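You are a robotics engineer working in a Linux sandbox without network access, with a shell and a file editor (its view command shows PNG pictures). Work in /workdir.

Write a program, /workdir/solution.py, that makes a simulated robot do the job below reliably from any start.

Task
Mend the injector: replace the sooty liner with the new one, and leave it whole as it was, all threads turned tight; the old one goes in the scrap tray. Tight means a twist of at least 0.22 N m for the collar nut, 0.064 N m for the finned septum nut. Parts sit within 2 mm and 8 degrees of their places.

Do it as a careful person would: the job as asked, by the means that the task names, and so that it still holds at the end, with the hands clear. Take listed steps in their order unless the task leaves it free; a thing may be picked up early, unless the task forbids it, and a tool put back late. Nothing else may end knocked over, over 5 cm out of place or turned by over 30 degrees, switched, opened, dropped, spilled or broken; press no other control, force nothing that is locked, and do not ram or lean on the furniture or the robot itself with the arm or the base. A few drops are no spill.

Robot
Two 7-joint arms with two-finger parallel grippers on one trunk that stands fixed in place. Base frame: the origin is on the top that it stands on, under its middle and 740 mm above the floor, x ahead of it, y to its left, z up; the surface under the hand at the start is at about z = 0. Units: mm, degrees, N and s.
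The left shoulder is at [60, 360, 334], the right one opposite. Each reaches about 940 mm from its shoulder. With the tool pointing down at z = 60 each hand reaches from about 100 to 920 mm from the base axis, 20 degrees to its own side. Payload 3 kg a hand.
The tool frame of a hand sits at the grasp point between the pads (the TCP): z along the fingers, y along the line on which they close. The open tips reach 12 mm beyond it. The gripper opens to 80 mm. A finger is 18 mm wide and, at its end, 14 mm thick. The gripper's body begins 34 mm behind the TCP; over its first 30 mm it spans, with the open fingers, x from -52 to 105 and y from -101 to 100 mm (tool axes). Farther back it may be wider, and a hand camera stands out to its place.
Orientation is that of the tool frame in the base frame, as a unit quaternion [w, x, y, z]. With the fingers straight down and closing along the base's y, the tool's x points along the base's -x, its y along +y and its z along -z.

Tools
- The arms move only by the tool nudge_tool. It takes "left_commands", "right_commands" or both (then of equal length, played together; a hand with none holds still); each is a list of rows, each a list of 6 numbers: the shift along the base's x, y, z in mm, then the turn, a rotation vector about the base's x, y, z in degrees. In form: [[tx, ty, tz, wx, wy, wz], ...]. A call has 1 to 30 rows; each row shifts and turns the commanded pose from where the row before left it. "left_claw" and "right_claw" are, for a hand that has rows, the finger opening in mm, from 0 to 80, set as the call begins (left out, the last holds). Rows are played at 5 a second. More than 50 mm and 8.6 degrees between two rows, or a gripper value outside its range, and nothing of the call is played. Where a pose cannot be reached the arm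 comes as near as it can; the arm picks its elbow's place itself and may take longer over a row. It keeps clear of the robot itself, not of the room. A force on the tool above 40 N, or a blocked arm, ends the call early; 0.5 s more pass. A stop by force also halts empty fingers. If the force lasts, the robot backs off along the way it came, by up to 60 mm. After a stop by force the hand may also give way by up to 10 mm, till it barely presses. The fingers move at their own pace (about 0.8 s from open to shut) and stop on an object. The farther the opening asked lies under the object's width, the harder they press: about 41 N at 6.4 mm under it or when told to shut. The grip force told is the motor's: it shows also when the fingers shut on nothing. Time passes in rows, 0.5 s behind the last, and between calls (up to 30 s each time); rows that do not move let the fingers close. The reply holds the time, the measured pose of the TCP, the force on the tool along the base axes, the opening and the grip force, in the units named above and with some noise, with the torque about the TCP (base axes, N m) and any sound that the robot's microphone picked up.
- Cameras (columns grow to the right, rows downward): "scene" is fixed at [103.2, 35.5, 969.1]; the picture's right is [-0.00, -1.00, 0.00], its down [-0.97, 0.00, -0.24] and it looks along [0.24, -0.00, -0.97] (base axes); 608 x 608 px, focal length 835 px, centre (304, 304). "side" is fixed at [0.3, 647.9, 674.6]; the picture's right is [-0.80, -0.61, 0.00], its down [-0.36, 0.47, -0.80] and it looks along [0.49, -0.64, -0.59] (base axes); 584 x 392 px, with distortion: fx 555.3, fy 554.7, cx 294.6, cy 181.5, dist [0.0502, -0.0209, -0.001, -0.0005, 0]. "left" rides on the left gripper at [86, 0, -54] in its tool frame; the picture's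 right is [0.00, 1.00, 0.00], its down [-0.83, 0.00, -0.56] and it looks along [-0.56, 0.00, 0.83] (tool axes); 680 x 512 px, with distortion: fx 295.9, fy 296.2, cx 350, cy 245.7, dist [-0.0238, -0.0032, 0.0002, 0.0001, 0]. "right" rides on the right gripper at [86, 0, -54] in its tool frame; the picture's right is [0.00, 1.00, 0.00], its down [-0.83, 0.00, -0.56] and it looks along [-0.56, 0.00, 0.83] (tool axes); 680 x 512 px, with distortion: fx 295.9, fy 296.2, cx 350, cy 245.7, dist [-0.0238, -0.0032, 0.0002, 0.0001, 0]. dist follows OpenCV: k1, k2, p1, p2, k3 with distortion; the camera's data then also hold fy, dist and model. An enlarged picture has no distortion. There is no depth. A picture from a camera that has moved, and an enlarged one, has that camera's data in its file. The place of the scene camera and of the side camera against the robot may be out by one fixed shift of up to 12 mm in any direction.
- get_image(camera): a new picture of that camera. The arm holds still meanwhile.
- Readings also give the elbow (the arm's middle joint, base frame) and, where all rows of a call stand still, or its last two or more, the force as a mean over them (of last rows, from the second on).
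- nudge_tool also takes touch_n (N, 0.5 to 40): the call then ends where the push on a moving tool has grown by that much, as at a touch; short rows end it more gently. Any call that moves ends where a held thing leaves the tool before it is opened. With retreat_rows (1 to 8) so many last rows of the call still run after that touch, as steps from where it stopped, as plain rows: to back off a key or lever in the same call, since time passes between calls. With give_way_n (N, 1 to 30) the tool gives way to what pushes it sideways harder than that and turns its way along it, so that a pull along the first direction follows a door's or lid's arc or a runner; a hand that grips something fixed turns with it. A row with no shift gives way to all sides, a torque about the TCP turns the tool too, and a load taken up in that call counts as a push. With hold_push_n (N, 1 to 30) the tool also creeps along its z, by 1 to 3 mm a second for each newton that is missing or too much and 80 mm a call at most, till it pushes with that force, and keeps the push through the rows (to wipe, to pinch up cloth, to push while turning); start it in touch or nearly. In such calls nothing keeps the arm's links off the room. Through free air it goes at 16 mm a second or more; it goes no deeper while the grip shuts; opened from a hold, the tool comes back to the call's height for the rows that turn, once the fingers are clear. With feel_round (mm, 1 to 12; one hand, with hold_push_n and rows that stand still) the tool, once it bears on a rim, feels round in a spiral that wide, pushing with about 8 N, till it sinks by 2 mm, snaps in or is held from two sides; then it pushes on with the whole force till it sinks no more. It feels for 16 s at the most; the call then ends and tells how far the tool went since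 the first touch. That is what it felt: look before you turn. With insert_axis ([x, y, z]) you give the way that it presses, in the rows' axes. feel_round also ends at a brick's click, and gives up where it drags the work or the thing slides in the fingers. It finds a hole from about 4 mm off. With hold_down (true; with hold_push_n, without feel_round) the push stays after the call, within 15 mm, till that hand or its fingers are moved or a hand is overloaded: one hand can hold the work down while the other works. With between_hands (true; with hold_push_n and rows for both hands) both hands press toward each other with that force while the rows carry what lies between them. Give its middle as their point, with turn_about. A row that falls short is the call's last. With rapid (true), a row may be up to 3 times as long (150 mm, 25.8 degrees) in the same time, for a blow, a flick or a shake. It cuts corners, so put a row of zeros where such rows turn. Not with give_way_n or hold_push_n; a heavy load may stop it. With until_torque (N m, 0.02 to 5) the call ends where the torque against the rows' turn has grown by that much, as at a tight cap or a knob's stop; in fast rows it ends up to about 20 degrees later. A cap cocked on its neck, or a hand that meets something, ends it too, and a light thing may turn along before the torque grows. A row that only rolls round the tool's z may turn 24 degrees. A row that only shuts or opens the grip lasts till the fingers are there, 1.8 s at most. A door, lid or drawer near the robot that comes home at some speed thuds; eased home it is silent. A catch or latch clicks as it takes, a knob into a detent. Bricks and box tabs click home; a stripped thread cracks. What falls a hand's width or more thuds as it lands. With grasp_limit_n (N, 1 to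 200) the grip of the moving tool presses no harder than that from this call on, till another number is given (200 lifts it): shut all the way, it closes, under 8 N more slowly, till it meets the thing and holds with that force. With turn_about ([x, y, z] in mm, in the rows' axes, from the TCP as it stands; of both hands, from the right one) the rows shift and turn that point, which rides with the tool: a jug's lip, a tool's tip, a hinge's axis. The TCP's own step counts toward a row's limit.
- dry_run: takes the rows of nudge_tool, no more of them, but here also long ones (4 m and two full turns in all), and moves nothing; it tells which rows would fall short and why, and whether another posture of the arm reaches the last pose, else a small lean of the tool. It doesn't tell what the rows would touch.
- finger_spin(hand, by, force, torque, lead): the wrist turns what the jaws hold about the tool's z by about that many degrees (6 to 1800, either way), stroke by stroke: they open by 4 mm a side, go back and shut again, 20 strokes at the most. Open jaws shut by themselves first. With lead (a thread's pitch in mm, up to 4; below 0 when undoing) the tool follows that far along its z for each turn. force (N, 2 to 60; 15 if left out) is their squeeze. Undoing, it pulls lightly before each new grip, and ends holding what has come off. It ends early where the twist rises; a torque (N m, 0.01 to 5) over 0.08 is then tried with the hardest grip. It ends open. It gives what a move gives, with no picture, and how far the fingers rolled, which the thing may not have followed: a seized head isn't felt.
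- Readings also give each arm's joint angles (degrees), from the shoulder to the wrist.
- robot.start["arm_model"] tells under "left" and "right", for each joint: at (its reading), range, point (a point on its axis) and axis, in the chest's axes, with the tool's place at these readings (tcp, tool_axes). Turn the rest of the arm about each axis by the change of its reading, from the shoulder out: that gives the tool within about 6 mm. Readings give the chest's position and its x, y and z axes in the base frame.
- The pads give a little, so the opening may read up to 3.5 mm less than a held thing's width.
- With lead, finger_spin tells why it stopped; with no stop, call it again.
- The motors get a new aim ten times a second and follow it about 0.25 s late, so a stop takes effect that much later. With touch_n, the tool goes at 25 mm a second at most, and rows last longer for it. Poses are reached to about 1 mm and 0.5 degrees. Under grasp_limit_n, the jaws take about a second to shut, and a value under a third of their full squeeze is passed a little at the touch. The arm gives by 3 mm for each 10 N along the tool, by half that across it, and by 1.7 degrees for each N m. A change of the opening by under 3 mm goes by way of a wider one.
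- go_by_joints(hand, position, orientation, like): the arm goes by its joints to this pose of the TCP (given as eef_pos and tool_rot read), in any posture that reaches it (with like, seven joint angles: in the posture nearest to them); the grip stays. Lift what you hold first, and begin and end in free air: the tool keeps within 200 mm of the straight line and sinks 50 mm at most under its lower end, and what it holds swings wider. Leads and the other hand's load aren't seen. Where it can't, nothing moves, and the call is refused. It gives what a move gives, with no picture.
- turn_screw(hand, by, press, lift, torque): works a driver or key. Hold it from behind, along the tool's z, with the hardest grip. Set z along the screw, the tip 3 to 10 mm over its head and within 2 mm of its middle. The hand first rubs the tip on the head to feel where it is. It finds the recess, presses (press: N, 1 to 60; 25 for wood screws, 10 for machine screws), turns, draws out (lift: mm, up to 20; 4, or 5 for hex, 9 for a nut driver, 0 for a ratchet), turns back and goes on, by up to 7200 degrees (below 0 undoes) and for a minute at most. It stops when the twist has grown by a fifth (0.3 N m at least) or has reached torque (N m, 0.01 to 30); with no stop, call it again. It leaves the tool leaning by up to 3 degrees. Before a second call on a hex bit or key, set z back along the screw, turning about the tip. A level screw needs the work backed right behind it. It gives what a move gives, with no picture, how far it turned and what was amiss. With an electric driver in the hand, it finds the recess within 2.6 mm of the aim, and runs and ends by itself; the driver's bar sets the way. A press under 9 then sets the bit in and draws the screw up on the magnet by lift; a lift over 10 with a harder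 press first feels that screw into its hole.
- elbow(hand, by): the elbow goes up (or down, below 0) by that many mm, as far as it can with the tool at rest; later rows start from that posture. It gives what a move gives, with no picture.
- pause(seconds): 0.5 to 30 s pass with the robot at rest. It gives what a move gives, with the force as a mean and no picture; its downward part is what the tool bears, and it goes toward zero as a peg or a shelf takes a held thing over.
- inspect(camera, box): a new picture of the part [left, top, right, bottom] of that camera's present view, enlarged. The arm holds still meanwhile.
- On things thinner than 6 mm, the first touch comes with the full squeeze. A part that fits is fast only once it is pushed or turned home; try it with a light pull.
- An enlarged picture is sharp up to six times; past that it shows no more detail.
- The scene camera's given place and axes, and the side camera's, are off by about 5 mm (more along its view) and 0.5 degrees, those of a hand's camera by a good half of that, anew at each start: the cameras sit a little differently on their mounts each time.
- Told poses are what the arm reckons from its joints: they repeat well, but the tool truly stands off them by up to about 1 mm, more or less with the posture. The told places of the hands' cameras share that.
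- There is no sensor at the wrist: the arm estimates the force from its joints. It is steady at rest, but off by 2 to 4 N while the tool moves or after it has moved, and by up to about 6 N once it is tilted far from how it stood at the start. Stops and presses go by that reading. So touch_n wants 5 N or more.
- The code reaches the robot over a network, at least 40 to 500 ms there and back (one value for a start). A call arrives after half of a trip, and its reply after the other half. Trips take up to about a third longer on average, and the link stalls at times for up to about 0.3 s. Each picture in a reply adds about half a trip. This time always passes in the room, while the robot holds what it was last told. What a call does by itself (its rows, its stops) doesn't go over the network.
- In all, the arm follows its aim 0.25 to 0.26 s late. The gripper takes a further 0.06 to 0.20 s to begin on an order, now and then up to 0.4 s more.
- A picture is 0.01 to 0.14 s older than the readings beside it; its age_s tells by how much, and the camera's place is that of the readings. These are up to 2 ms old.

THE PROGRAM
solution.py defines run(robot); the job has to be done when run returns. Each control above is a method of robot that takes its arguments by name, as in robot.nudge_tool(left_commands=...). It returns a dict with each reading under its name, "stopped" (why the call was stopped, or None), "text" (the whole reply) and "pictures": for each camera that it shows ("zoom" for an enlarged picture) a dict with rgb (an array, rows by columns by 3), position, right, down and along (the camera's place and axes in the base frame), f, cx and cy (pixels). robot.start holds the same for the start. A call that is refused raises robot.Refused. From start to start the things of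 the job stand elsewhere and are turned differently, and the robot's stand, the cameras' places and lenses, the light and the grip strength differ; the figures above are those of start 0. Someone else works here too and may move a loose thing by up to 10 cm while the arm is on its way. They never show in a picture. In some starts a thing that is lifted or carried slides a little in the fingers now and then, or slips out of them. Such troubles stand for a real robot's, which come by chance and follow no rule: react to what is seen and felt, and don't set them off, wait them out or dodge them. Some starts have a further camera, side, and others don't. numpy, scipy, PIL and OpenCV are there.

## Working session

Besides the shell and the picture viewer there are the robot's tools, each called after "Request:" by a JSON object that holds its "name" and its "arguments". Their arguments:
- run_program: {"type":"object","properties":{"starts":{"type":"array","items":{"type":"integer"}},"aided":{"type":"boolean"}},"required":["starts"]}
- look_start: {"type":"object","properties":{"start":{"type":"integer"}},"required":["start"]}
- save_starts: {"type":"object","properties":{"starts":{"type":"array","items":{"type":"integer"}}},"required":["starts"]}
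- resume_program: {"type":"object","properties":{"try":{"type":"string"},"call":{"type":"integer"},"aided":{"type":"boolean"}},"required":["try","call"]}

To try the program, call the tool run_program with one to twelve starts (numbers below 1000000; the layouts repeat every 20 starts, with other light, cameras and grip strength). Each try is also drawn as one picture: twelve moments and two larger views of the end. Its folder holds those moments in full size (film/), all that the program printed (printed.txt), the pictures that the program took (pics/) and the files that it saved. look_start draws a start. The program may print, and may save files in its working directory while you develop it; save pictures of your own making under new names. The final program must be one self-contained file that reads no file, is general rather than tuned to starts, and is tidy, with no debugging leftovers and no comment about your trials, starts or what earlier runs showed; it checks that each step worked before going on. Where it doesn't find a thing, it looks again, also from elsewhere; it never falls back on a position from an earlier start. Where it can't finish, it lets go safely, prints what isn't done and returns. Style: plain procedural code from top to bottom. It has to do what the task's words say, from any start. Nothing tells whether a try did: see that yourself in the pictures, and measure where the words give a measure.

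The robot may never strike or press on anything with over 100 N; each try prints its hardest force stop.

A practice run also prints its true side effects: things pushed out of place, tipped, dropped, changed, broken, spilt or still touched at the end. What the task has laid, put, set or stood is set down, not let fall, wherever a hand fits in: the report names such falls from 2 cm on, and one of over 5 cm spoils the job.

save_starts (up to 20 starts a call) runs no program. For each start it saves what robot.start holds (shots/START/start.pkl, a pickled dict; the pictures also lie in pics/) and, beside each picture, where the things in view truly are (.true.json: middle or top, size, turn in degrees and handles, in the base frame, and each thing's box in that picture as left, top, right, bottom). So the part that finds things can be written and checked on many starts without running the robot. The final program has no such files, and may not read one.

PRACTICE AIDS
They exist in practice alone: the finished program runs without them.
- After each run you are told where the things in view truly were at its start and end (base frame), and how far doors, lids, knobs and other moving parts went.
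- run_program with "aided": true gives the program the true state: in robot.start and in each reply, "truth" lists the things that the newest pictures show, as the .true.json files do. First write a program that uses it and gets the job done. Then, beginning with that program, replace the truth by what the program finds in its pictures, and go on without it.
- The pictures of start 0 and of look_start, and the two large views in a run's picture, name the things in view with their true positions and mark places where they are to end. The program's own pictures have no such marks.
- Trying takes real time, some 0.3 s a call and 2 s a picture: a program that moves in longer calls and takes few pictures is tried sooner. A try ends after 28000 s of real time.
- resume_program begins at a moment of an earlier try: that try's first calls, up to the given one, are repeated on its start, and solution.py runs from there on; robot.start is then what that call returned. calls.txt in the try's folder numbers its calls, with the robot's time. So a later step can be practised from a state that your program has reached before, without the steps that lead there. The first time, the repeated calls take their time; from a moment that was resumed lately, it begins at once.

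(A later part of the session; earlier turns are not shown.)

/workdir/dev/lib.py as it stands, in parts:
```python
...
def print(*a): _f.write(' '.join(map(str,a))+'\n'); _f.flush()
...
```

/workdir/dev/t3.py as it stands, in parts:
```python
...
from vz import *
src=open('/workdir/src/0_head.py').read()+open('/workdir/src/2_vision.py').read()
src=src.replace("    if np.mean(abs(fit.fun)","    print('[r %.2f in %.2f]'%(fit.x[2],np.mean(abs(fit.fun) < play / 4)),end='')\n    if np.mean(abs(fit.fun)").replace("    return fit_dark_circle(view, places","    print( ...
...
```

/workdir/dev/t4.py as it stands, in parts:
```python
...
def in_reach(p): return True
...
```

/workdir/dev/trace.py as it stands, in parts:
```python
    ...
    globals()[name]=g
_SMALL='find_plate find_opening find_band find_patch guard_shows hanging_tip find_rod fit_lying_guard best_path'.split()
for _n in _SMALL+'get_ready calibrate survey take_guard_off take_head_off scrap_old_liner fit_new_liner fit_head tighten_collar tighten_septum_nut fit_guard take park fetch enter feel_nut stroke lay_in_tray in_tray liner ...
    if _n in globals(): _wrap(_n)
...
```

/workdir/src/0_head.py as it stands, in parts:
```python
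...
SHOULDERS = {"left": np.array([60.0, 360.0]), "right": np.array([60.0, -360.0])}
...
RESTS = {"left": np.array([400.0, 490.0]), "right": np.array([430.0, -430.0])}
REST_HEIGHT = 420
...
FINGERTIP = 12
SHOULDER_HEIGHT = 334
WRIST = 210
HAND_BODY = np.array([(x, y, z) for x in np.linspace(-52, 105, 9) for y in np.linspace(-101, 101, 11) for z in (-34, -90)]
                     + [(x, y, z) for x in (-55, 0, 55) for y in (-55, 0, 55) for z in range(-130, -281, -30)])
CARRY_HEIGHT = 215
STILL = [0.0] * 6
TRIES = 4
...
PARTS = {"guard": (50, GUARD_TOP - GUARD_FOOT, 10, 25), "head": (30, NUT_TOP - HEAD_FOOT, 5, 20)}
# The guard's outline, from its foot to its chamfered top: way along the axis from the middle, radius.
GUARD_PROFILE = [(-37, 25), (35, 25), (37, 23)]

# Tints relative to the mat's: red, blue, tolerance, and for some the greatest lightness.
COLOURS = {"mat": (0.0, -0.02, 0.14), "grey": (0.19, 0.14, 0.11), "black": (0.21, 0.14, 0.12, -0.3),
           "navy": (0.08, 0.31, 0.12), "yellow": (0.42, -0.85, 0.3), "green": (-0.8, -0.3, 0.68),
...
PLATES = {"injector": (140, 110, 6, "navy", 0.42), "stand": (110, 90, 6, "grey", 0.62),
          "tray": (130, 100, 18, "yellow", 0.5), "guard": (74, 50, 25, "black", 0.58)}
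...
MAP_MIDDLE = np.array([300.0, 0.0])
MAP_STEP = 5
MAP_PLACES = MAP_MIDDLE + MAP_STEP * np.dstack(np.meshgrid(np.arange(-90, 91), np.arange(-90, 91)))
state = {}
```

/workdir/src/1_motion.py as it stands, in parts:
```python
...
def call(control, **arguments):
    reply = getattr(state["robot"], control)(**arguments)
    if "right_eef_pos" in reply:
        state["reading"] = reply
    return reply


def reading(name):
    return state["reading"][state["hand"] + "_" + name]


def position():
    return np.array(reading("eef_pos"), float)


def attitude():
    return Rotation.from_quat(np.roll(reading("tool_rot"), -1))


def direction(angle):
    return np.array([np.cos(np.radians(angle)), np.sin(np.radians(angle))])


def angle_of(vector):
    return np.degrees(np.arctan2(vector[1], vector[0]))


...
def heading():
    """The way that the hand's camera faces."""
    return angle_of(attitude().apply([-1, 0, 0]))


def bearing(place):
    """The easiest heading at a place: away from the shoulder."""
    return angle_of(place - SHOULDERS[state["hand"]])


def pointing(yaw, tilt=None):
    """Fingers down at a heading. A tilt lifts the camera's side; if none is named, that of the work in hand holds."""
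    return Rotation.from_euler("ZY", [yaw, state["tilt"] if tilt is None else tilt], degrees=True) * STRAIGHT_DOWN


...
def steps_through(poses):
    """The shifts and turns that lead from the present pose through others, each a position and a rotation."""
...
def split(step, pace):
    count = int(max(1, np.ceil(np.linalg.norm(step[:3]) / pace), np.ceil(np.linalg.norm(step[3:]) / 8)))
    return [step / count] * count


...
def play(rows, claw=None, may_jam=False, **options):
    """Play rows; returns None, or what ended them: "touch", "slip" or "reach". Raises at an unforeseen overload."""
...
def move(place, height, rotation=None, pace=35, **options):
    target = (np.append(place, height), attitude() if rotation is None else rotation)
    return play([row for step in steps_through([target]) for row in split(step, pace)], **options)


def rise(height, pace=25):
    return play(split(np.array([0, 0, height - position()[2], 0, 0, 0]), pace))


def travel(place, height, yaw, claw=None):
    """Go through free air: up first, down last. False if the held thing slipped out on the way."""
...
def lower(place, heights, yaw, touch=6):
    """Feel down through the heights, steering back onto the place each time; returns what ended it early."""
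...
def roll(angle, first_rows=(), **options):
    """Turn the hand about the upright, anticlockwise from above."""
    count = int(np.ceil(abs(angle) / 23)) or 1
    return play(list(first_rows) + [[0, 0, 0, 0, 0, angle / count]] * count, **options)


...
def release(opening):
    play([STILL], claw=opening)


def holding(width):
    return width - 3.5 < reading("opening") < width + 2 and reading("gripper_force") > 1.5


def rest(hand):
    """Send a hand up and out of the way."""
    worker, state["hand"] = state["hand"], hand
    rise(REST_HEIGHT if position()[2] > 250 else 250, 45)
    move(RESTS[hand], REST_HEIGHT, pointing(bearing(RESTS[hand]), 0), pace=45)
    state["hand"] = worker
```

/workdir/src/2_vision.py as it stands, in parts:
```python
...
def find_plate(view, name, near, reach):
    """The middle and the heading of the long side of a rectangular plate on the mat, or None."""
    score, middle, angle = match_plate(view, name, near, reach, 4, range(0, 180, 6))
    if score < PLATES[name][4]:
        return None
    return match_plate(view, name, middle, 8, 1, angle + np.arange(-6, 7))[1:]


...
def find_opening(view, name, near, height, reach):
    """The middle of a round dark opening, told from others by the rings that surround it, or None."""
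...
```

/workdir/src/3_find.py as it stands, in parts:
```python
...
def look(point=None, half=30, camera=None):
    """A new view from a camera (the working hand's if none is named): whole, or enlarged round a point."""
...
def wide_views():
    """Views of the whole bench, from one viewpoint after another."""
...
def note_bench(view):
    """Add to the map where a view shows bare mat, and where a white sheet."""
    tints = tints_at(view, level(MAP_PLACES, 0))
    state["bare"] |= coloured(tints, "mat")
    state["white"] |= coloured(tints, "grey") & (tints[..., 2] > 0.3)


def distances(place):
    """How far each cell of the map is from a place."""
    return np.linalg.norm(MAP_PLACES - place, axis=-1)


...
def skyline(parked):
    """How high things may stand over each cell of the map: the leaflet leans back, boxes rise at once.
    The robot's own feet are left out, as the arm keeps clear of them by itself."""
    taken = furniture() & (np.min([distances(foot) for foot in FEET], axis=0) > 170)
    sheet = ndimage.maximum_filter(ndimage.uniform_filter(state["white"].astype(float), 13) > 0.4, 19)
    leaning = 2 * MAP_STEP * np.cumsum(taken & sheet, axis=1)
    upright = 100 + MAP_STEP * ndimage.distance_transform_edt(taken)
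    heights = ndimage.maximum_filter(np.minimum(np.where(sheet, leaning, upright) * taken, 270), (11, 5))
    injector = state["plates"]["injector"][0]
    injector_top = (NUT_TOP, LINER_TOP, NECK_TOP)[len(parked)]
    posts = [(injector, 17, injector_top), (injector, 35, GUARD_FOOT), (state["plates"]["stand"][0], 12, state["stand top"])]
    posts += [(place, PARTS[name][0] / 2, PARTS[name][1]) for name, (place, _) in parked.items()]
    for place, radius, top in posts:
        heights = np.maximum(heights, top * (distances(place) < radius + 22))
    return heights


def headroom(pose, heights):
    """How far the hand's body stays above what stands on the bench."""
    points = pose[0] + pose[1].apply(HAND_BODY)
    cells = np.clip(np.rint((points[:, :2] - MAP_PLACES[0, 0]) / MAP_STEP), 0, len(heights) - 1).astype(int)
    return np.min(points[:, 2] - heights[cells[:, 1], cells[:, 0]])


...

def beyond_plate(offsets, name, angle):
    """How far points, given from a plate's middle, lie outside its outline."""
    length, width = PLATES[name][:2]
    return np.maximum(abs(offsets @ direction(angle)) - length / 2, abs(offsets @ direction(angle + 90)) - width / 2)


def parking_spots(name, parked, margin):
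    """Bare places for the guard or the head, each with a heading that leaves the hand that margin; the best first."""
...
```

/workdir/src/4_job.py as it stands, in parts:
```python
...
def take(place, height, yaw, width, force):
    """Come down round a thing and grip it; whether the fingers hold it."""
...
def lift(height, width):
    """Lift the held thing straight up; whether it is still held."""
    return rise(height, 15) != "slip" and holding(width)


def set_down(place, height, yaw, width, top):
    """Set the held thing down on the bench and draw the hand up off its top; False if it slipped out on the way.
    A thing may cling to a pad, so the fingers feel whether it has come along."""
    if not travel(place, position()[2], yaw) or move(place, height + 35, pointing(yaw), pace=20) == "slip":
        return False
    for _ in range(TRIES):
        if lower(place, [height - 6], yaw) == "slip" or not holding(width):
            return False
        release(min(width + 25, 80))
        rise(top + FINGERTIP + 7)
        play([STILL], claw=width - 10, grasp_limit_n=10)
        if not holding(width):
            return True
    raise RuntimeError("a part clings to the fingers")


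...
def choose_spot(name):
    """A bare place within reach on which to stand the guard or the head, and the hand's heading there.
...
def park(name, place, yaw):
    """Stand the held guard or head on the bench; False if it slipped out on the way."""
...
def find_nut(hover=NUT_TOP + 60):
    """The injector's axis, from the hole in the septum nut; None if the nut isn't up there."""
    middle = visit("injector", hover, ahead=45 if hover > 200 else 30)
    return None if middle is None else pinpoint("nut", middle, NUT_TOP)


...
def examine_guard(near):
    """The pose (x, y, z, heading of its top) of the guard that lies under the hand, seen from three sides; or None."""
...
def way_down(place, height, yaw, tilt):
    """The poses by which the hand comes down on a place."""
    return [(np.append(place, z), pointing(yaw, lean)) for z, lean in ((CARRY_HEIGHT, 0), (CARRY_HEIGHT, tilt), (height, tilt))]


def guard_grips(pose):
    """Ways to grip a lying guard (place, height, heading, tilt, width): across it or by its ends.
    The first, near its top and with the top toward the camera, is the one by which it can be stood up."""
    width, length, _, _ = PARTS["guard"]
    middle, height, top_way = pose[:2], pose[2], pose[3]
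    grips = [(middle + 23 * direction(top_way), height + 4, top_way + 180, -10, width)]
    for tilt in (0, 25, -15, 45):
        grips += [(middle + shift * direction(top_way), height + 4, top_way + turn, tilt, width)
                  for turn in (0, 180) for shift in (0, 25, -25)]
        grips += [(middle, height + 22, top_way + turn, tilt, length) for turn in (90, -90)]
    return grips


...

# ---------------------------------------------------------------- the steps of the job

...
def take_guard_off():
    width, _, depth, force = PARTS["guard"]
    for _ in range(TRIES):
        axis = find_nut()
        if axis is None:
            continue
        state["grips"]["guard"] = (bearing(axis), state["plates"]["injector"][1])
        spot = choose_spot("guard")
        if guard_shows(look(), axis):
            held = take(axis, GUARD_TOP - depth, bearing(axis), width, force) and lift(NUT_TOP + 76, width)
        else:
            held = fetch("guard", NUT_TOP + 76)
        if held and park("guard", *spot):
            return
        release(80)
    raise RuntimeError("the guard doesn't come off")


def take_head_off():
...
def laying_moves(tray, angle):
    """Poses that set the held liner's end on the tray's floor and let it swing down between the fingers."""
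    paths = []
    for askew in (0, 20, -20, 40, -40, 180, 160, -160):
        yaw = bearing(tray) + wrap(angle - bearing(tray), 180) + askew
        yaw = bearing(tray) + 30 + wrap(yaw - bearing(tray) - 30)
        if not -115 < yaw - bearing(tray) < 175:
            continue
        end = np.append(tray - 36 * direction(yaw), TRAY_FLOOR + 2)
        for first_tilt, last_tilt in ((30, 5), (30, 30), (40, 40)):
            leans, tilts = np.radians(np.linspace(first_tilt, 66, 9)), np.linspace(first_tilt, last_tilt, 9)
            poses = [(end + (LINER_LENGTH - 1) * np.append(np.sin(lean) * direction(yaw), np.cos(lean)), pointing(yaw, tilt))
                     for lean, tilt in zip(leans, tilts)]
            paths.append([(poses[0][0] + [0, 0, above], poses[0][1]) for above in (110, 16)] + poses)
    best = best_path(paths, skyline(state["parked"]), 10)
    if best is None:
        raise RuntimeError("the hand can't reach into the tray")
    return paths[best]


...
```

```bash
cd /workdir; cp -r src src_v3; python3 - <<'EOF'
import re
def sub(path, old, new):
    s=open(path).read(); assert s.count(old)==1,(path,old,s.count(old)); open(path,'w').write(s.replace(old,new))
H,M,V,F,J=['src/'+n for n in('0_head.py','1_motion.py','2_vision.py','3_find.py','4_job.py')]
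sub(H,'''GUARD_PROFILE = [(-37, 25), (35, 25), (37, 23)]
''','''GUARD_PROFILE = [(-37, 25), (35, 25), (37, 23)]
# Grips that stand a lying guard up: the hand's heading counted from the guard's top, its tilt before and after.
RIGHTINGS = [(0, 40, -35), (180, -10, 65), (180, -20, 55), (0, 30, -45)]
''')
sub(M,'''    target = (np.append(place, height), attitude() if rotation is None else rotation)
    return play([row for step in steps_through([target]) for row in split(step, pace)], **options)


def rise(height, pace=25):
    return play(split(np.array([0, 0, height - position()[2], 0, 0, 0]), pace))
''','''    """Go straight to a pose; where the arm falls short, try again with the elbow elsewhere."""
    target = (np.append(place, height), attitude() if rotation is None else rotation)
    for elbow_lift in (0, 200, -120):
        if elbow_lift:
            call("elbow", hand=state["hand"], by=elbow_lift)
        outcome = play([row for step in steps_through([target]) for row in split(step, pace)], **options)
        if outcome != "reach":
            break
    return outcome


def rise(height, pace=25):
    return move(position()[:2], height, pace=pace)
''')
sub(M,'''    move(RESTS[hand], REST_HEIGHT, pointing(bearing(RESTS[hand]), 0), pace=45)
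''','''    rotation = pointing(bearing(RESTS[hand]), 0)
    if move(RESTS[hand], REST_HEIGHT, rotation, pace=45) == "reach":
        call("go_by_joints", hand=hand, position=np.append(RESTS[hand], REST_HEIGHT).tolist(),
             orientation=np.roll(rotation.as_quat(), 1).tolist(), like=state["robot"].start[hand + "_joint angles"])
''')
s=open(F).read()
a=s.index('def headroom('); b=s.index('def beyond_plate(')
s=s[:a]+'''def headroom(pose, heights, body=HAND_BODY):
    """How far the hand's body stays above what stands on the bench."""
    points = pose[0] + pose[1].apply(body)
    cells = np.clip(np.rint((points[:, :2] - MAP_PLACES[0, 0]) / MAP_STEP), 0, len(heights) - 1).astype(int)
    return np.min(points[:, 2] - heights[cells[:, 1], cells[:, 0]])


def wrist_room(pose):
    """How much nearer the wrist might come to a shoulder before the arm folds up or meets the other one."""
    wrist = pose[0] - pose[1].apply([0, 0, WRIST])
    return min(np.linalg.norm(wrist - np.append(shoulder, SHOULDER_HEIGHT)) for shoulder in SHOULDERS.values()) - 305


def best_path(paths, heights, least=-np.inf, body=HAND_BODY):
    """The index of the first path (a list of poses) in reach that leaves the hand room enough, else of the least cramped.
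    None if even that leaves less than the least."""
    rooms = np.array([min(min(headroom(pose, heights, body), wrist_room(pose), 10) for pose in path) for path in paths])
    return next((index for index in np.argsort(-rooms, kind="stable")[:25] if rooms[index] >= least and in_reach(paths[index])), None)


'''+s[b:]
open(F,'w').write(s)
sub(F,'''    for place, radius, top in posts:
''','''    for name, (place, angle) in state["plates"].items():
        heights = np.maximum(heights, PLATES[name][2] * (beyond_plate(MAP_PLACES - place, name, angle) < 5))
    for place, radius, top in posts:
''')
sub(J,'best_path(paths, skyline(state["parked"]), 10)','best_path(paths, skyline(state["parked"]))')
s=open(J).read()
a=s.index('def guard_grips('); b=s.index('# ---------------------------------------------------------------- the steps of the job')
s=s[:a]+'''def guard_grip(pose, turn, tilt, shift=23):
    """The hand's place, height, heading and tilt on a lying guard: across it, shifted toward its top, or by its ends."""
    if turn % 180:
        return pose[:2], pose[2] + 22, pose[3] + turn, tilt
    return pose[:2] + shift * direction(pose[3]), pose[2] + 4, pose[3] + turn, tilt


def with_fingers(width):
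    """The hand's body together with its fingertips, opened to take that width."""
    reach = min(width + 20, 80) / 2 + 7
    return np.vstack([HAND_BODY, [(x, y, FINGERTIP) for x in (-9, 9) for y in (-reach, reach)]])


def open_spots():
    """Free places for the guard that lie well apart, the best first, each with all ways that its top might point."""
    places = []
    for place, _ in parking_spots("guard", {}, 2):
        if len(places) < 12 and all(np.linalg.norm(place - other) > 40 for other in places):
            places.append(place)
    return [(place, way) for place in places for way in range(0, 360, 30)]


def plan_standing(pose, spots, heights, least):
    """How to stand the lying guard up: the grip, its width, the hand's pose at the end and the guard's height then."""
    width, length, _, _ = PARTS["guard"]
    for turn, tilt, end_tilt in RIGHTINGS:
        first = guard_grip(pose, turn, tilt)
        if best_path([way_down(*first)], heights, least, with_fingers(width)) is not None:
            ends = [(place + 12 * direction(way), length - 9, way + turn, end_tilt) for place, way in spots]
            best = best_path([way_down(*end) for end in ends], heights, least)
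            if best is not None:
                return first, width, ends[best], length
    return None


def plan_laying(pose, spots, heights, least):
    """The same for laying the guard down in the open, where there is room to stand it up from."""
    width, length, _, _ = PARTS["guard"]
    for span, turns, shifts in ((width, (0, 180), (0, 25, -25)), (length, (90, -90), (0,))):
        grips = [(turn, tilt, shift) for tilt in (0, 25, -15, 45) for turn in turns for shift in shifts]
        chosen = best_path([way_down(*guard_grip(pose, *each)) for each in grips], heights, least - 8, with_fingers(span))
        if chosen is None:
            continue
        new_poses = [np.r_[place, width / 2, way] for place, way in spots]
        for turn, tilt, _ in RIGHTINGS:
            ends = [guard_grip(new_pose, *grips[chosen]) for new_pose in new_poses]
            paths = [way_down(*end) + way_down(*guard_grip(new_pose, turn, tilt)) for end, new_pose in zip(ends, new_poses)]
            best = best_path(paths, heights, least, with_fingers(width))
            if best is not None:
                return guard_grip(pose, *grips[chosen]), span, ends[best], width
    return None


def right_guard(pose):
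    """Stand the lying guard up or, where the hand has no room for that, lay it down in the open.
    Returns where it was last in the hand, or None if the hand can't get at it."""
    state["bare"] |= distances(pose[:2]) < 45
    spots, heights = open_spots(), skyline({})
    for planner, least in ((plan_standing, 3), (plan_laying, 8), (plan_standing, -12), (plan_laying, -7),
                           (plan_standing, -35), (plan_laying, -30)):
        plan = planner(pose, spots, heights, least)
        if plan is not None:
            break
    else:
        return None
    (place, height, yaw, tilt), span, (new_place, new_height, new_yaw, new_tilt), top = plan
    travel(place, CARRY_HEIGHT, yaw)
    state["tilt"] = tilt
    held = take(place, height, yaw, span, PARTS["guard"][3]) and lift(CARRY_HEIGHT, span)
    state["tilt"] = 0
    if held and travel(new_place, CARRY_HEIGHT, new_yaw):
        state["tilt"] = new_tilt
        set_down(new_place, new_height, new_yaw, span, top)
        state["tilt"] = 0
    rise(CARRY_HEIGHT)
    move(position()[:2], CARRY_HEIGHT, pointing(heading()), claw=80)
    return position()[:2]


def stand_guard_up(near):
    """Deal with what may be the guard near a place: "stands" if it now does, "absent", or "out of reach"."""
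    for _ in range(TRIES + 2):
        if near is None or not in_reach([(np.append(near, CARRY_HEIGHT), pointing(bearing(near)))]):
            return "out of reach"
        travel(near, CARRY_HEIGHT, bearing(near), claw=80)
        view = look()
        note_bench(view)
        place = find_opening(view, "guard", near, PARTS["guard"][1], 90)
        if place is not None:
            state["parked"]["guard"] = (place, angle_of(place - SHOULDERS["right"]))
            return "stands"
        found = find_plate(view, "guard", near, 100)
        pose = None if found is None else examine_guard(found[0])
        if pose is None:
            break
        near = right_guard(pose)
    return "absent"


def recover_guard():
    """Search the whole bench for the guard and stand it up, with the left hand if the right can't; whether it stands."""
    rise(max(position()[2], CARRY_HEIGHT))
    for view in wide_views():
        found = find_plate(view, "guard", MAP_MIDDLE, 600)
        outcome = "absent" if found is None else stand_guard_up(found[0])
        if outcome == "out of reach":
            rest("right")
            state["hand"] = "left"
            outcome = stand_guard_up(found[0])
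            rest("left")
            state["hand"] = "right"
        if outcome == "stands":
            return True
    return False


'''+s[b:]
open(J,'w').write(s)
sub(J,'''        if lower(place, [height - 6], yaw) == "slip" or not holding(width):
            return False
''','''        outcome = lower(place, [height - 6], yaw)
        if outcome == "slip" or not holding(width):
            return False
        if outcome == "reach" and position()[2] > height + 5:
            raise RuntimeError("the hand can't reach down to the bench")
''')
sub(J,'''        if held and park("guard", *spot):
            return
        release(80)
''','''        if held and park("guard", *spot):
            return
        if np.linalg.norm(position()[:2] - axis) > 30:
            state["parked"]["guard"] = (position()[:2], heading())
        release(80)
''')
EOF
grep -n "_SMALL=\|for _n in" dev/trace.py | cut -c1-80; sed -i 's/ fit_lying_guard best_path/ /; s/ set_down find_parked/ set_down find_parked plan_standing plan_laying/' dev/trace.py
cat > dev/x6.py <<'EOF'

import random
def x6():
    random.seed(int(state['reading']['left_eef_pos'][0]*100+position()[1]*10)+_SEED)
    axis=find_nut(); spot=choose_spot('guard'); state['grips']['guard']=(bearing(axis),state['plates']['injector'][1])
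    take(axis,104,bearing(axis),50,25); lift(207,50)
    place=spot[0]; u=random.uniform(0.25,1.4); p=position()
    goal=p[:2]+min(u,1)*(place-p[:2])
    if u<1:
        rows=split(np.r_[goal-p[:2],0,0,0,0],35); play(rows[:-1] or [STILL]); play(rows[-1:]+[rows[-1]],claw=reading('opening')+8)
    else:
        move(goal,p[2]-(u-1)*2*(p[2]-100),pointing(spot[1],random.uniform(-8,8))); release(reading('opening')+8)
    call('pause',seconds=2); print('u=%.2f'%u,np.round(goal).tolist())
    if np.linalg.norm(position()[:2]-axis)>30: state['parked']['guard']=(position()[:2],heading())
    release(80)
_SEED=0
def job(): return [('ready',get_ready),('x',x6),('off',take_guard_off),('on',fit_guard)]
EOF
dev/b.sh dev/x6.py; python3 dev/t4.py 2>&1 | tail -25
```

```text
43:_SMALL='find_plate find_opening find_band find_patch guard_shows hanging_tip 
44:for _n in _SMALL+'get_ready calibrate survey take_guard_off take_head_off scr
0 [(582, [280.0, 130.0], 16), (402, [470.0, -20.0], 15)] lay room 50 (88, 0, 66, 5) 0.6
1 [(431, [380.0, 40.0], 101), (134, [370.0, -70.0], 68)] lay room 16 (64, 0, 23, 5) 0.7
2 [(309, [390.0, 160.0], 33), (227, [410.0, 10.0], -3)] lay room 50 (66, 0, 28, 5) 0.7
3 [(334, [210.0, 70.0], 21), (126, [360.0, -80.0], 18)] lay room 16 (36, 0, 7, 5) 0.6
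4 [(373, [230.0, -20.0], 38), (144, [430.0, 140.0], 3)] lay room 41 (42, 0, 47, 30) 0.6
5 [(554, [230.0, 20.0], 41), (171, [190.0, -90.0], 39)] lay room 50 (28, 0, 59, 5) 0.8
6 [(140, [310.0, -60.0], 25), (48, [110.0, 130.0], 59)] lay room 25 (8, 40, 78, 40) 0.6
7 [(331, [210.0, 120.0], 23), (175, [220.0, 20.0], 92)] lay room 16 (102, 0, 51, 5) 0.7
8 [(554, [420.0, 120.0], 103), (351, [190.0, -20.0], 69)] lay room 50 (127, 0, 31, 5) 0.8
9 [(327, [200.0, 120.0], 24), (164, [220.0, -10.0], 65)] lay room 16 (124, 0, 48, 5) 0.7
10 [(352, [390.0, 200.0], 34), (319, [200.0, 30.0], 45)] lay room 50 (87, 0, 38, 5) 0.6
11 [(415, [370.0, -70.0], -7), (204, [380.0, 210.0], 36)] lay room 25 (38, -20, 52, 40) 0.7
12 [(195, [220.0, 0.0], 16), (25, [210.0, -110.0], 59)] lay room 22 (19, 0, 76, 40) 0.5
13 [(141, [310.0, -100.0], 96), (23, [140.0, 130.0], 31)] lay room 28 (16, 0, 50, 40) 0.6
14 [(288, [320.0, -10.0], 103), (118, [180.0, -60.0], 68)] lay room 50 (28, 0, 63, 5) 0.7
15 [(363, [220.0, -10.0], 15), (83, [430.0, 80.0], 0)] lay room 25 (21, -20, 71, 40) 0.7
16 [(39, [230.0, 200.0], 73), (33, [240.0, -80.0], 7)] lay room 33 (18, 40, 56, 30) 0.4
17 [(422, [210.0, 110.0], 22), (234, [210.0, 0.0], 67)] lay room 16 (88, 0, 35, 5) 0.7
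18 [(609, [340.0, 90.0], 108), (200, [310.0, -20.0], 54)] lay room 50 (82, 0, 72, 5) 0.8
19 [(532, [260.0, 50.0], 14), (190, [450.0, -110.0], 8)] lay room 16 (84, 0, 27, 5) 0.7
```

Request:
{"name": "run_program", "arguments": {"starts": [516,513,512,506,503,504,507,509,501,511,515,517]}}

```text
start 516: the program ran to its end; ended at 142 s after 118 calls; force stops 0; side effects: none; picture: runs/029_start516/film.png
truly, at the start (base frame, mm): injector base middle [181.0, 70.0, 42.0], turned -95.0 degrees; liner middle [147.0, 222.0, 47.0], turned -103.0 degrees; finned septum nut middle [181.0, 70.0, 123.0], turned -95.0 degrees; heat guard middle [181.0, 70.0, 77.0], turned -95.0 degrees; scrap tray top [127.0, -110.0, 4.0], turned -88.0 degrees; injector leaflet middle [405.0, 26.0, 133.0], turned -94.0 degrees; purple glove carton middle [430.0, -335.0, 35.0], turned -96.0 degrees; green wipes box middle [430.0, 435.0, 40.0], turned -82.0 degrees
truly, at the end (base frame, mm): injector base middle [180.0, 69.0, 42.0], turned -95.0 degrees; liner middle [147.0, 222.0, 47.0], turned -103.0 degrees; collar nut middle [180.0, 69.0, 83.0], turned -95.0 degrees; finned septum nut middle [180.0, 69.0, 123.0], turned -95.0 degrees; heat guard middle [180.0, 69.0, 77.0], turned -96.0 degrees; scrap tray top [127.0, -110.0, 4.0], turned -88.0 degrees; injector leaflet middle [405.0, 26.0, 133.0], turned -94.0 degrees; new liner stand middle [140.0, 224.0, 21.0], turned -103.0 degrees; scrap tray middle [127.0, -110.0, 11.0], turned -88.0 degrees; green wipes box middle [430.0, 435.0, 40.0], turned -82.0 degrees
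u=0.96 [238.0, -65.0]
The injector is mended.

start 513: the program ran to its end; ended at 2423 s after 1695 calls; force stops 0; side effects: none; picture: runs/029_start513/film.png
truly, at the start (base frame, mm): injector base middle [206.0, -20.0, 42.0], turned -105.0 degrees; liner middle [248.0, 140.0, 47.0], turned -90.0 degrees; collar nut middle [206.0, -20.0, 83.0], turned -105.0 degrees; finned septum nut middle [206.0, -20.0, 123.0], turned -105.0 degrees; heat guard middle [206.0, -20.0, 77.0], turned -105.0 degrees; scrap tray top [249.0, -274.0, 4.0], turned -104.0 degrees; purple glove carton middle [530.0, -435.0, 35.0], turned -96.0 degrees; injector leaflet middle [493.0, -63.0, 133.0], turned -88.0 degrees; scrap tray middle [249.0, -274.0, 11.0], turned -104.0 degrees
truly, at the end (base frame, mm): injector base middle [206.0, -20.0, 42.0], turned -105.0 degrees; liner middle [248.0, 140.0, 47.0], turned -90.0 degrees; injector head middle [206.0, -20.0, 102.0], turned -105.0 degrees; collar nut middle [206.0, -20.0, 83.0], turned -105.0 degrees; finned septum nut middle [206.0, -20.0, 123.0], turned -105.0 degrees; heat guard middle [325.0, 123.0, 25.0], turned -66.0 degrees; scrap tray top [248.0, -275.0, 4.0], turned -104.0 degrees; new liner stand middle [240.0, 140.0, 21.0], turned -90.0 degrees; injector leaflet middle [494.0, -63.0, 133.0], turned -88.0 degrees; scrap tray middle [248.0, -275.0, 11.0], turned -104.0 degrees; green wipes box middle [532.0, 336.0, 40.0], turned -81.0 degrees
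u=1.23 [310.0, -110.0]
Stopped: the hand can't reach the place it needs. Not done: on.

start 512: the program ran to its end; ended at 180 s after 139 calls; force stops 0; side effects: none; picture: runs/029_start512/film.png
truly, at the start (base frame, mm): injector base middle [341.0, -44.0, 42.0], turned -97.0 degrees; liner middle [301.0, 110.0, 47.0], turned -89.0 degrees; collar nut middle [341.0, -44.0, 83.0], turned -97.0 degrees; finned septum nut middle [341.0, -44.0, 123.0], turned -97.0 degrees; heat guard middle [341.0, -44.0, 77.0], turned -97.0 degrees; scrap tray top [305.0, -269.0, 4.0], turned -81.0 degrees; purple glove carton middle [580.0, -435.0, 35.0], turned -96.0 degrees; injector leaflet middle [570.0, -112.0, 133.0], turned -93.0 degrees; green wipes box middle [580.0, 335.0, 40.0], turned -82.0 degrees; scrap tray middle [305.0, -269.0, 11.0], turned -81.0 degrees
truly, at the end (base frame, mm): injector base middle [341.0, -44.0, 42.0], turned -97.0 degrees; liner middle [301.0, 110.0, 47.0], turned -89.0 degrees; collar nut middle [341.0, -44.0, 83.0], turned -97.0 degrees; finned septum nut middle [341.0, -44.0, 123.0], turned -97.0 degrees; heat guard middle [341.0, -44.0, 77.0], turned 46.0 degrees; scrap tray top [305.0, -269.0, 4.0], turned -81.0 degrees; injector leaflet middle [570.0, -112.0, 133.0], turned -93.0 degrees; new liner stand middle [293.0, 110.0, 21.0], turned -89.0 degrees; scrap tray middle [305.0, -269.0, 11.0], turned -81.0 degrees; green wipes box middle [580.0, 335.0, 40.0], turned -82.0 degrees
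u=0.67 [260.0, -21.0]
The injector is mended.

start 506: the program ran to its end; ended at 142 s after 118 calls; force stops 0; side effects: none; picture: runs/029_start506/film.png
truly, at the start (base frame, mm): injector base middle [248.0, 70.0, 42.0], turned -128.0 degrees; liner middle [198.0, 240.0, 47.0], turned -90.0 degrees; collar nut middle [248.0, 70.0, 83.0], turned -128.0 degrees; finned septum nut middle [248.0, 70.0, 123.0], turned -128.0 degrees; heat guard middle [248.0, 70.0, 77.0], turned -128.0 degrees; scrap tray top [203.0, -150.0, 4.0], turned -86.0 degrees; green wipes box middle [480.0, 435.0, 40.0], turned -82.0 degrees; purple glove carton middle [480.0, -335.0, 35.0], turned -96.0 degrees; injector leaflet middle [464.0, 57.0, 133.0], turned -87.0 degrees
truly, at the end (base frame, mm): injector base middle [248.0, 70.0, 42.0], turned -128.0 degrees; liner middle [198.0, 240.0, 47.0], turned -90.0 degrees; collar nut middle [248.0, 70.0, 83.0], turned -128.0 degrees; finned septum nut middle [248.0, 70.0, 123.0], turned -128.0 degrees; heat guard middle [248.0, 70.0, 77.0], turned -129.0 degrees; scrap tray top [203.0, -150.0, 4.0], turned -86.0 degrees; injector leaflet middle [464.0, 57.0, 133.0], turned -87.0 degrees; new liner stand middle [190.0, 240.0, 21.0], turned -90.0 degrees; scrap tray middle [203.0, -150.0, 11.0], turned -86.0 degrees; green wipes box middle [480.0, 435.0, 40.0], turned -82.0 degrees
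u=0.99 [309.0, -58.0]
The injector is mended.

start 503: the program ran to its end; ended at 228 s after 166 calls; force stops 0; side effects: none; picture: runs/029_start503/film.png
truly, at the start (base frame, mm): injector base middle [334.0, 61.0, 42.0], turned -94.0 degrees; liner middle [229.0, 225.0, 47.0], turned -90.0 degrees; injector head middle [334.0, 61.0, 102.0], turned -94.0 degrees; collar nut middle [334.0, 61.0, 83.0], turned -94.0 degrees; finned septum nut middle [334.0, 61.0, 123.0], turned -94.0 degrees; heat guard middle [334.0, 61.0, 77.0], turned -94.0 degrees; scrap tray top [239.0, -138.0, 4.0], turned -121.0 degrees; purple glove carton middle [530.0, -335.0, 35.0], turned -96.0 degrees; injector leaflet middle [520.0, 3.0, 133.0], turned -86.0 degrees; green wipes box middle [530.0, 435.0, 40.0], turned -82.0 degrees
truly, at the end (base frame, mm): injector base middle [334.0, 61.0, 42.0], turned -94.0 degrees; liner middle [229.0, 225.0, 47.0], turned -90.0 degrees; injector head middle [334.0, 61.0, 102.0], turned -94.0 degrees; collar nut middle [334.0, 61.0, 83.0], turned -94.0 degrees; finned septum nut middle [334.0, 61.0, 123.0], turned -94.0 degrees; heat guard middle [334.0, 61.0, 77.0], turned 107.0 degrees; scrap tray top [239.0, -138.0, 4.0], turned -121.0 degrees; injector leaflet middle [520.0, 3.0, 133.0], turned -86.0 degrees; new liner stand middle [221.0, 225.0, 21.0], turned -90.0 degrees; scrap tray middle [239.0, -138.0, 11.0], turned -121.0 degrees; green wipes box middle [530.0, 435.0, 40.0], turned -82.0 degrees
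u=0.84 [238.0, 68.0]
The injector is mended.

start 504: the program ran to its end; ended at 179 s after 138 calls; force stops 0; side effects: none; picture: runs/029_start504/film.png
truly, at the start (base frame, mm): injector base middle [350.0, -13.0, 42.0], turned -65.0 degrees; liner middle [288.0, 182.0, 47.0], turned -89.0 degrees; injector head middle [350.0, -13.0, 102.0], turned -65.0 degrees; collar nut middle [350.0, -13.0, 83.0], turned -65.0 degrees; finned septum nut middle [350.0, -13.0, 123.0], turned -65.0 degrees; heat guard middle [350.0, -13.0, 77.0], turned -65.0 degrees; scrap tray top [269.0, -203.0, 4.0], turned -96.0 degrees; injector leaflet middle [569.0, 13.0, 133.0], turned -93.0 degrees; purple glove carton middle [580.0, -385.0, 35.0], turned -96.0 degrees; green wipes box middle [580.0, 385.0, 40.0], turned -82.0 degrees; scrap tray middle [269.0, -203.0, 11.0], turned -96.0 degrees; new liner stand middle [280.0, 182.0, 21.0], turned -89.0 degrees
truly, at the end (base frame, mm): injector base middle [350.0, -13.0, 42.0], turned -65.0 degrees; liner middle [288.0, 182.0, 47.0], turned -89.0 degrees; collar nut middle [350.0, -13.0, 83.0], turned -65.0 degrees; finned septum nut middle [350.0, -13.0, 123.0], turned -65.0 degrees; heat guard middle [350.0, -13.0, 77.0], turned 102.0 degrees; scrap tray top [269.0, -203.0, 4.0], turned -96.0 degrees; injector leaflet middle [569.0, 13.0, 133.0], turned -93.0 degrees; scrap tray middle [269.0, -203.0, 11.0], turned -96.0 degrees; new liner stand middle [280.0, 182.0, 21.0], turned -89.0 degrees; green wipes box middle [580.0, 385.0, 40.0], turned -82.0 degrees
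u=0.59 [273.0, -11.0]
The injector is mended.

start 507: the program ran to its end; ended at 271 s after 190 calls; force stops 0; side effects: none; picture: runs/029_start507/film.png
truly, at the start (base frame, mm): injector base middle [327.0, 115.0, 42.0], turned -118.0 degrees; liner middle [304.0, 278.0, 47.0], turned -88.0 degrees; collar nut middle [327.0, 115.0, 83.0], turned -118.0 degrees; finned septum nut middle [327.0, 115.0, 123.0], turned -118.0 degrees; heat guard middle [327.0, 115.0, 77.0], turned -118.0 degrees; scrap tray top [287.0, -90.0, 4.0], turned -80.0 degrees; injector leaflet middle [555.0, 99.0, 133.0], turned -95.0 degrees; green wipes box middle [580.0, 485.0, 40.0], turned -82.0 degrees; purple glove carton middle [580.0, -285.0, 35.0], turned -96.0 degrees; new liner stand middle [296.0, 278.0, 21.0], turned -88.0 degrees; scrap tray middle [287.0, -90.0, 11.0], turned -80.0 degrees
truly, at the end (base frame, mm): injector base middle [327.0, 115.0, 42.0], turned -118.0 degrees; liner middle [303.0, 278.0, 47.0], turned -88.0 degrees; collar nut middle [327.0, 115.0, 83.0], turned -118.0 degrees; finned septum nut middle [327.0, 115.0, 123.0], turned -118.0 degrees; heat guard middle [327.0, 115.0, 77.0], turned -71.0 degrees; scrap tray top [287.0, -90.0, 4.0], turned -80.0 degrees; injector leaflet middle [555.0, 99.0, 133.0], turned -95.0 degrees; new liner stand middle [295.0, 278.0, 21.0], turned -88.0 degrees; scrap tray middle [287.0, -90.0, 11.0], turned -80.0 degrees; green wipes box middle [580.0, 485.0, 40.0], turned -82.0 degrees
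u=1.08 [400.0, 280.0]
The injector is mended.

start 509: the program ran to its end; ended at 55 s after 51 calls; force stops 0; side effects: none; picture: runs/029_start509/film.png
truly, at the start (base frame, mm): injector base middle [320.0, 96.0, 42.0], turned -111.0 degrees; liner middle [335.0, 274.0, 47.0], turned -93.0 degrees; collar nut middle [320.0, 96.0, 83.0], turned -111.0 degrees; finned septum nut middle [320.0, 96.0, 123.0], turned -111.0 degrees; heat guard middle [320.0, 96.0, 77.0], turned -111.0 degrees; scrap tray top [342.0, -89.0, 4.0], turned -88.0 degrees; injector leaflet middle [591.0, 158.0, 133.0], turned -93.0 degrees; green wipes box middle [630.0, 485.0, 40.0], turned -82.0 degrees; purple glove carton middle [630.0, -285.0, 35.0], turned -96.0 degrees; new liner stand middle [327.0, 275.0, 21.0], turned -93.0 degrees; scrap tray middle [342.0, -89.0, 11.0], turned -88.0 degrees
truly, at the end (base frame, mm): injector base middle [320.0, 96.0, 42.0], turned -111.0 degrees; liner middle [335.0, 274.0, 47.0], turned -93.0 degrees; collar nut middle [320.0, 96.0, 83.0], turned -111.0 degrees; finned septum nut middle [320.0, 96.0, 123.0], turned -111.0 degrees; heat guard middle [366.0, 139.0, 51.0], turned -111.0 degrees; injector leaflet middle [591.0, 158.0, 133.0], turned -93.0 degrees; new liner stand middle [327.0, 275.0, 21.0], turned -93.0 degrees; scrap tray middle [342.0, -89.0, 11.0], turned -88.0 degrees; green wipes box middle [630.0, 485.0, 40.0], turned -82.0 degrees
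u=0.51 [376.0, 149.0]
Stopped: the hand can't get at a part. Not done: off, on.

start 501: the program ran to its end; ended at 269 s after 192 calls; force stops 0; side effects: none; picture: runs/029_start501/film.png
truly, at the start (base frame, mm): injector base middle [240.0, 44.0, 42.0], turned -70.0 degrees; liner middle [332.0, 220.0, 47.0], turned -88.0 degrees; collar nut middle [240.0, 44.0, 83.0], turned -70.0 degrees; finned septum nut middle [240.0, 44.0, 123.0], turned -70.0 degrees; heat guard middle [240.0, 44.0, 77.0], turned -70.0 degrees; scrap tray top [322.0, -175.0, 4.0], turned -122.0 degrees; purple glove carton middle [630.0, -335.0, 35.0], turned -96.0 degrees; injector leaflet middle [593.0, 50.0, 133.0], turned -101.0 degrees; green wipes box middle [630.0, 435.0, 40.0], turned -82.0 degrees
truly, at the end (base frame, mm): injector base middle [240.0, 44.0, 42.0], turned -70.0 degrees; liner middle [332.0, 220.0, 47.0], turned -88.0 degrees; injector head middle [240.0, 44.0, 102.0], turned -70.0 degrees; collar nut middle [240.0, 44.0, 83.0], turned -70.0 degrees; finned septum nut middle [240.0, 44.0, 123.0], turned -70.0 degrees; heat guard middle [383.0, 92.0, 37.0], turned 4.0 degrees; scrap tray top [322.0, -175.0, 4.0], turned -122.0 degrees; new liner stand middle [324.0, 220.0, 21.0], turned -88.0 degrees; injector leaflet middle [593.0, 50.0, 133.0], turned -101.0 degrees; scrap tray middle [322.0, -175.0, 11.0], turned -122.0 degrees; green wipes box middle [630.0, 435.0, 40.0], turned -82.0 degrees
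u=1.28 [380.0, 60.0]
Stopped: the guard doesn't come off. Not done: off, on.

start 511: the program ran to its end; ended at 153 s after 118 calls; force stops 1, the hardest at 40 N; side effects: none; picture: runs/029_start511/film.png
truly, at the start (base frame, mm): injector base middle [198.0, -42.0, 42.0], turned -123.0 degrees; liner middle [234.0, 130.0, 47.0], turned -91.0 degrees; collar nut middle [198.0, -42.0, 83.0], turned -123.0 degrees; finned septum nut middle [198.0, -42.0, 123.0], turned -123.0 degrees; heat guard middle [198.0, -42.0, 77.0], turned -123.0 degrees; scrap tray top [234.0, -248.0, 4.0], turned -79.0 degrees; injector leaflet middle [502.0, -107.0, 133.0], turned -84.0 degrees; purple glove carton middle [530.0, -435.0, 35.0], turned -96.0 degrees
truly, at the end (base frame, mm): injector base middle [197.0, -42.0, 42.0], turned -123.0 degrees; liner middle [234.0, 130.0, 47.0], turned -91.0 degrees; collar nut middle [197.0, -42.0, 83.0], turned -123.0 degrees; finned septum nut middle [197.0, -42.0, 123.0], turned -123.0 degrees; heat guard middle [197.0, -42.0, 77.0], turned 127.0 degrees; scrap tray top [234.0, -248.0, 4.0], turned -79.0 degrees; new liner stand middle [226.0, 130.0, 21.0], turned -91.0 degrees; scrap tray middle [234.0, -248.0, 11.0], turned -79.0 degrees; injector leaflet middle [502.0, -107.0, 133.0], turned -84.0 degrees; centrifuge stop key middle [401.0, 754.0, 166.0], slid to -0.0 (shut 0.0, open 2.0); centrifuge start key middle [401.0, 794.0, 166.0], slid to -0.0 (shut 0.0, open 2.0); green wipes box middle [530.0, 335.0, 40.0], turned -82.0 degrees
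truly, parts that move: centrifuge stop key slides from 0 (shut) to 2 (open) mm: -0 at the start, -0 to -0 on the way, -0 at the end; centrifuge start key slides from 0 (shut) to 2 (open) mm: -0 at the start, -0 to -0 on the way, -0 at the end
u=0.99 [338.0, -30.0]
The injector is mended.

start 515: the program ran to its end; ended at 196 s after 144 calls; force stops 0; side effects: none; picture: runs/029_start515/film.png
truly, at the start (base frame, mm): injector base middle [323.0, -70.0, 42.0], turned -99.0 degrees; liner middle [288.0, 123.0, 47.0], turned -79.0 degrees; collar nut middle [323.0, -70.0, 83.0], turned -99.0 degrees; finned septum nut middle [323.0, -70.0, 123.0], turned -99.0 degrees; heat guard middle [323.0, -70.0, 77.0], turned -99.0 degrees; scrap tray top [291.0, -289.0, 4.0], turned -73.0 degrees; injector leaflet middle [560.0, -93.0, 133.0], turned -94.0 degrees; purple glove carton middle [580.0, -435.0, 35.0], turned -96.0 degrees; green wipes box middle [580.0, 335.0, 40.0], turned -82.0 degrees; new liner stand middle [280.0, 122.0, 21.0], turned -79.0 degrees; scrap tray middle [291.0, -289.0, 11.0], turned -73.0 degrees
truly, at the end (base frame, mm): injector base middle [323.0, -70.0, 42.0], turned -99.0 degrees; liner middle [288.0, 123.0, 47.0], turned -79.0 degrees; collar nut middle [323.0, -70.0, 83.0], turned -99.0 degrees; finned septum nut middle [323.0, -70.0, 123.0], turned -99.0 degrees; heat guard middle [323.0, -70.0, 77.0], turned 74.0 degrees; scrap tray top [291.0, -289.0, 4.0], turned -73.0 degrees; injector leaflet middle [560.0, -93.0, 133.0], turned -94.0 degrees; new liner stand middle [280.0, 122.0, 21.0], turned -79.0 degrees; scrap tray middle [291.0, -289.0, 11.0], turned -73.0 degrees; green wipes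 box middle [580.0, 335.0, 40.0], turned -82.0 degrees
u=0.57 [259.0, -42.0]
The injector is mended.

start 517: the program ran to its end; ended at 47 s after 49 calls; force stops 0; side effects: none; picture: runs/029_start517/film.png
truly, at the start (base frame, mm): injector base middle [330.0, 76.0, 42.0], turned -133.0 degrees; liner middle [299.0, 273.0, 47.0], turned -79.0 degrees; injector head middle [330.0, 76.0, 102.0], turned -133.0 degrees; collar nut middle [330.0, 76.0, 83.0], turned -133.0 degrees; finned septum nut middle [330.0, 76.0, 123.0], turned -133.0 degrees; heat guard middle [330.0, 76.0, 77.0], turned -133.0 degrees; scrap tray top [297.0, -117.0, 4.0], turned -100.0 degrees; injector leaflet middle [563.0, 153.0, 133.0], turned -93.0 degrees; new liner stand middle [291.0, 271.0, 21.0], turned -79.0 degrees; purple glove carton middle [580.0, -285.0, 35.0], turned -96.0 degrees; green wipes box middle [580.0, 485.0, 40.0], turned -82.0 degrees
truly, at the end (base frame, mm): injector base middle [330.0, 76.0, 42.0], turned -133.0 degrees; liner middle [299.0, 273.0, 47.0], turned -79.0 degrees; injector head middle [330.0, 76.0, 102.0], turned -133.0 degrees; collar nut middle [330.0, 76.0, 83.0], turned -133.0 degrees; finned septum nut middle [330.0, 76.0, 123.0], turned -133.0 degrees; heat guard middle [382.0, 176.0, 37.0], turned -133.0 degrees; scrap tray top [297.0, -117.0, 4.0], turned -100.0 degrees; injector leaflet middle [563.0, 153.0, 133.0], turned -93.0 degrees; new liner stand middle [291.0, 271.0, 21.0], turned -79.0 degrees; green wipes box middle [580.0, 485.0, 40.0], turned -82.0 degrees; scrap tray middle [297.0, -117.0, 11.0], turned -100.0 degrees
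u=0.65 [382.0, 177.0]
Stopped: the hand can't get at a part. Not done: off, on.
```

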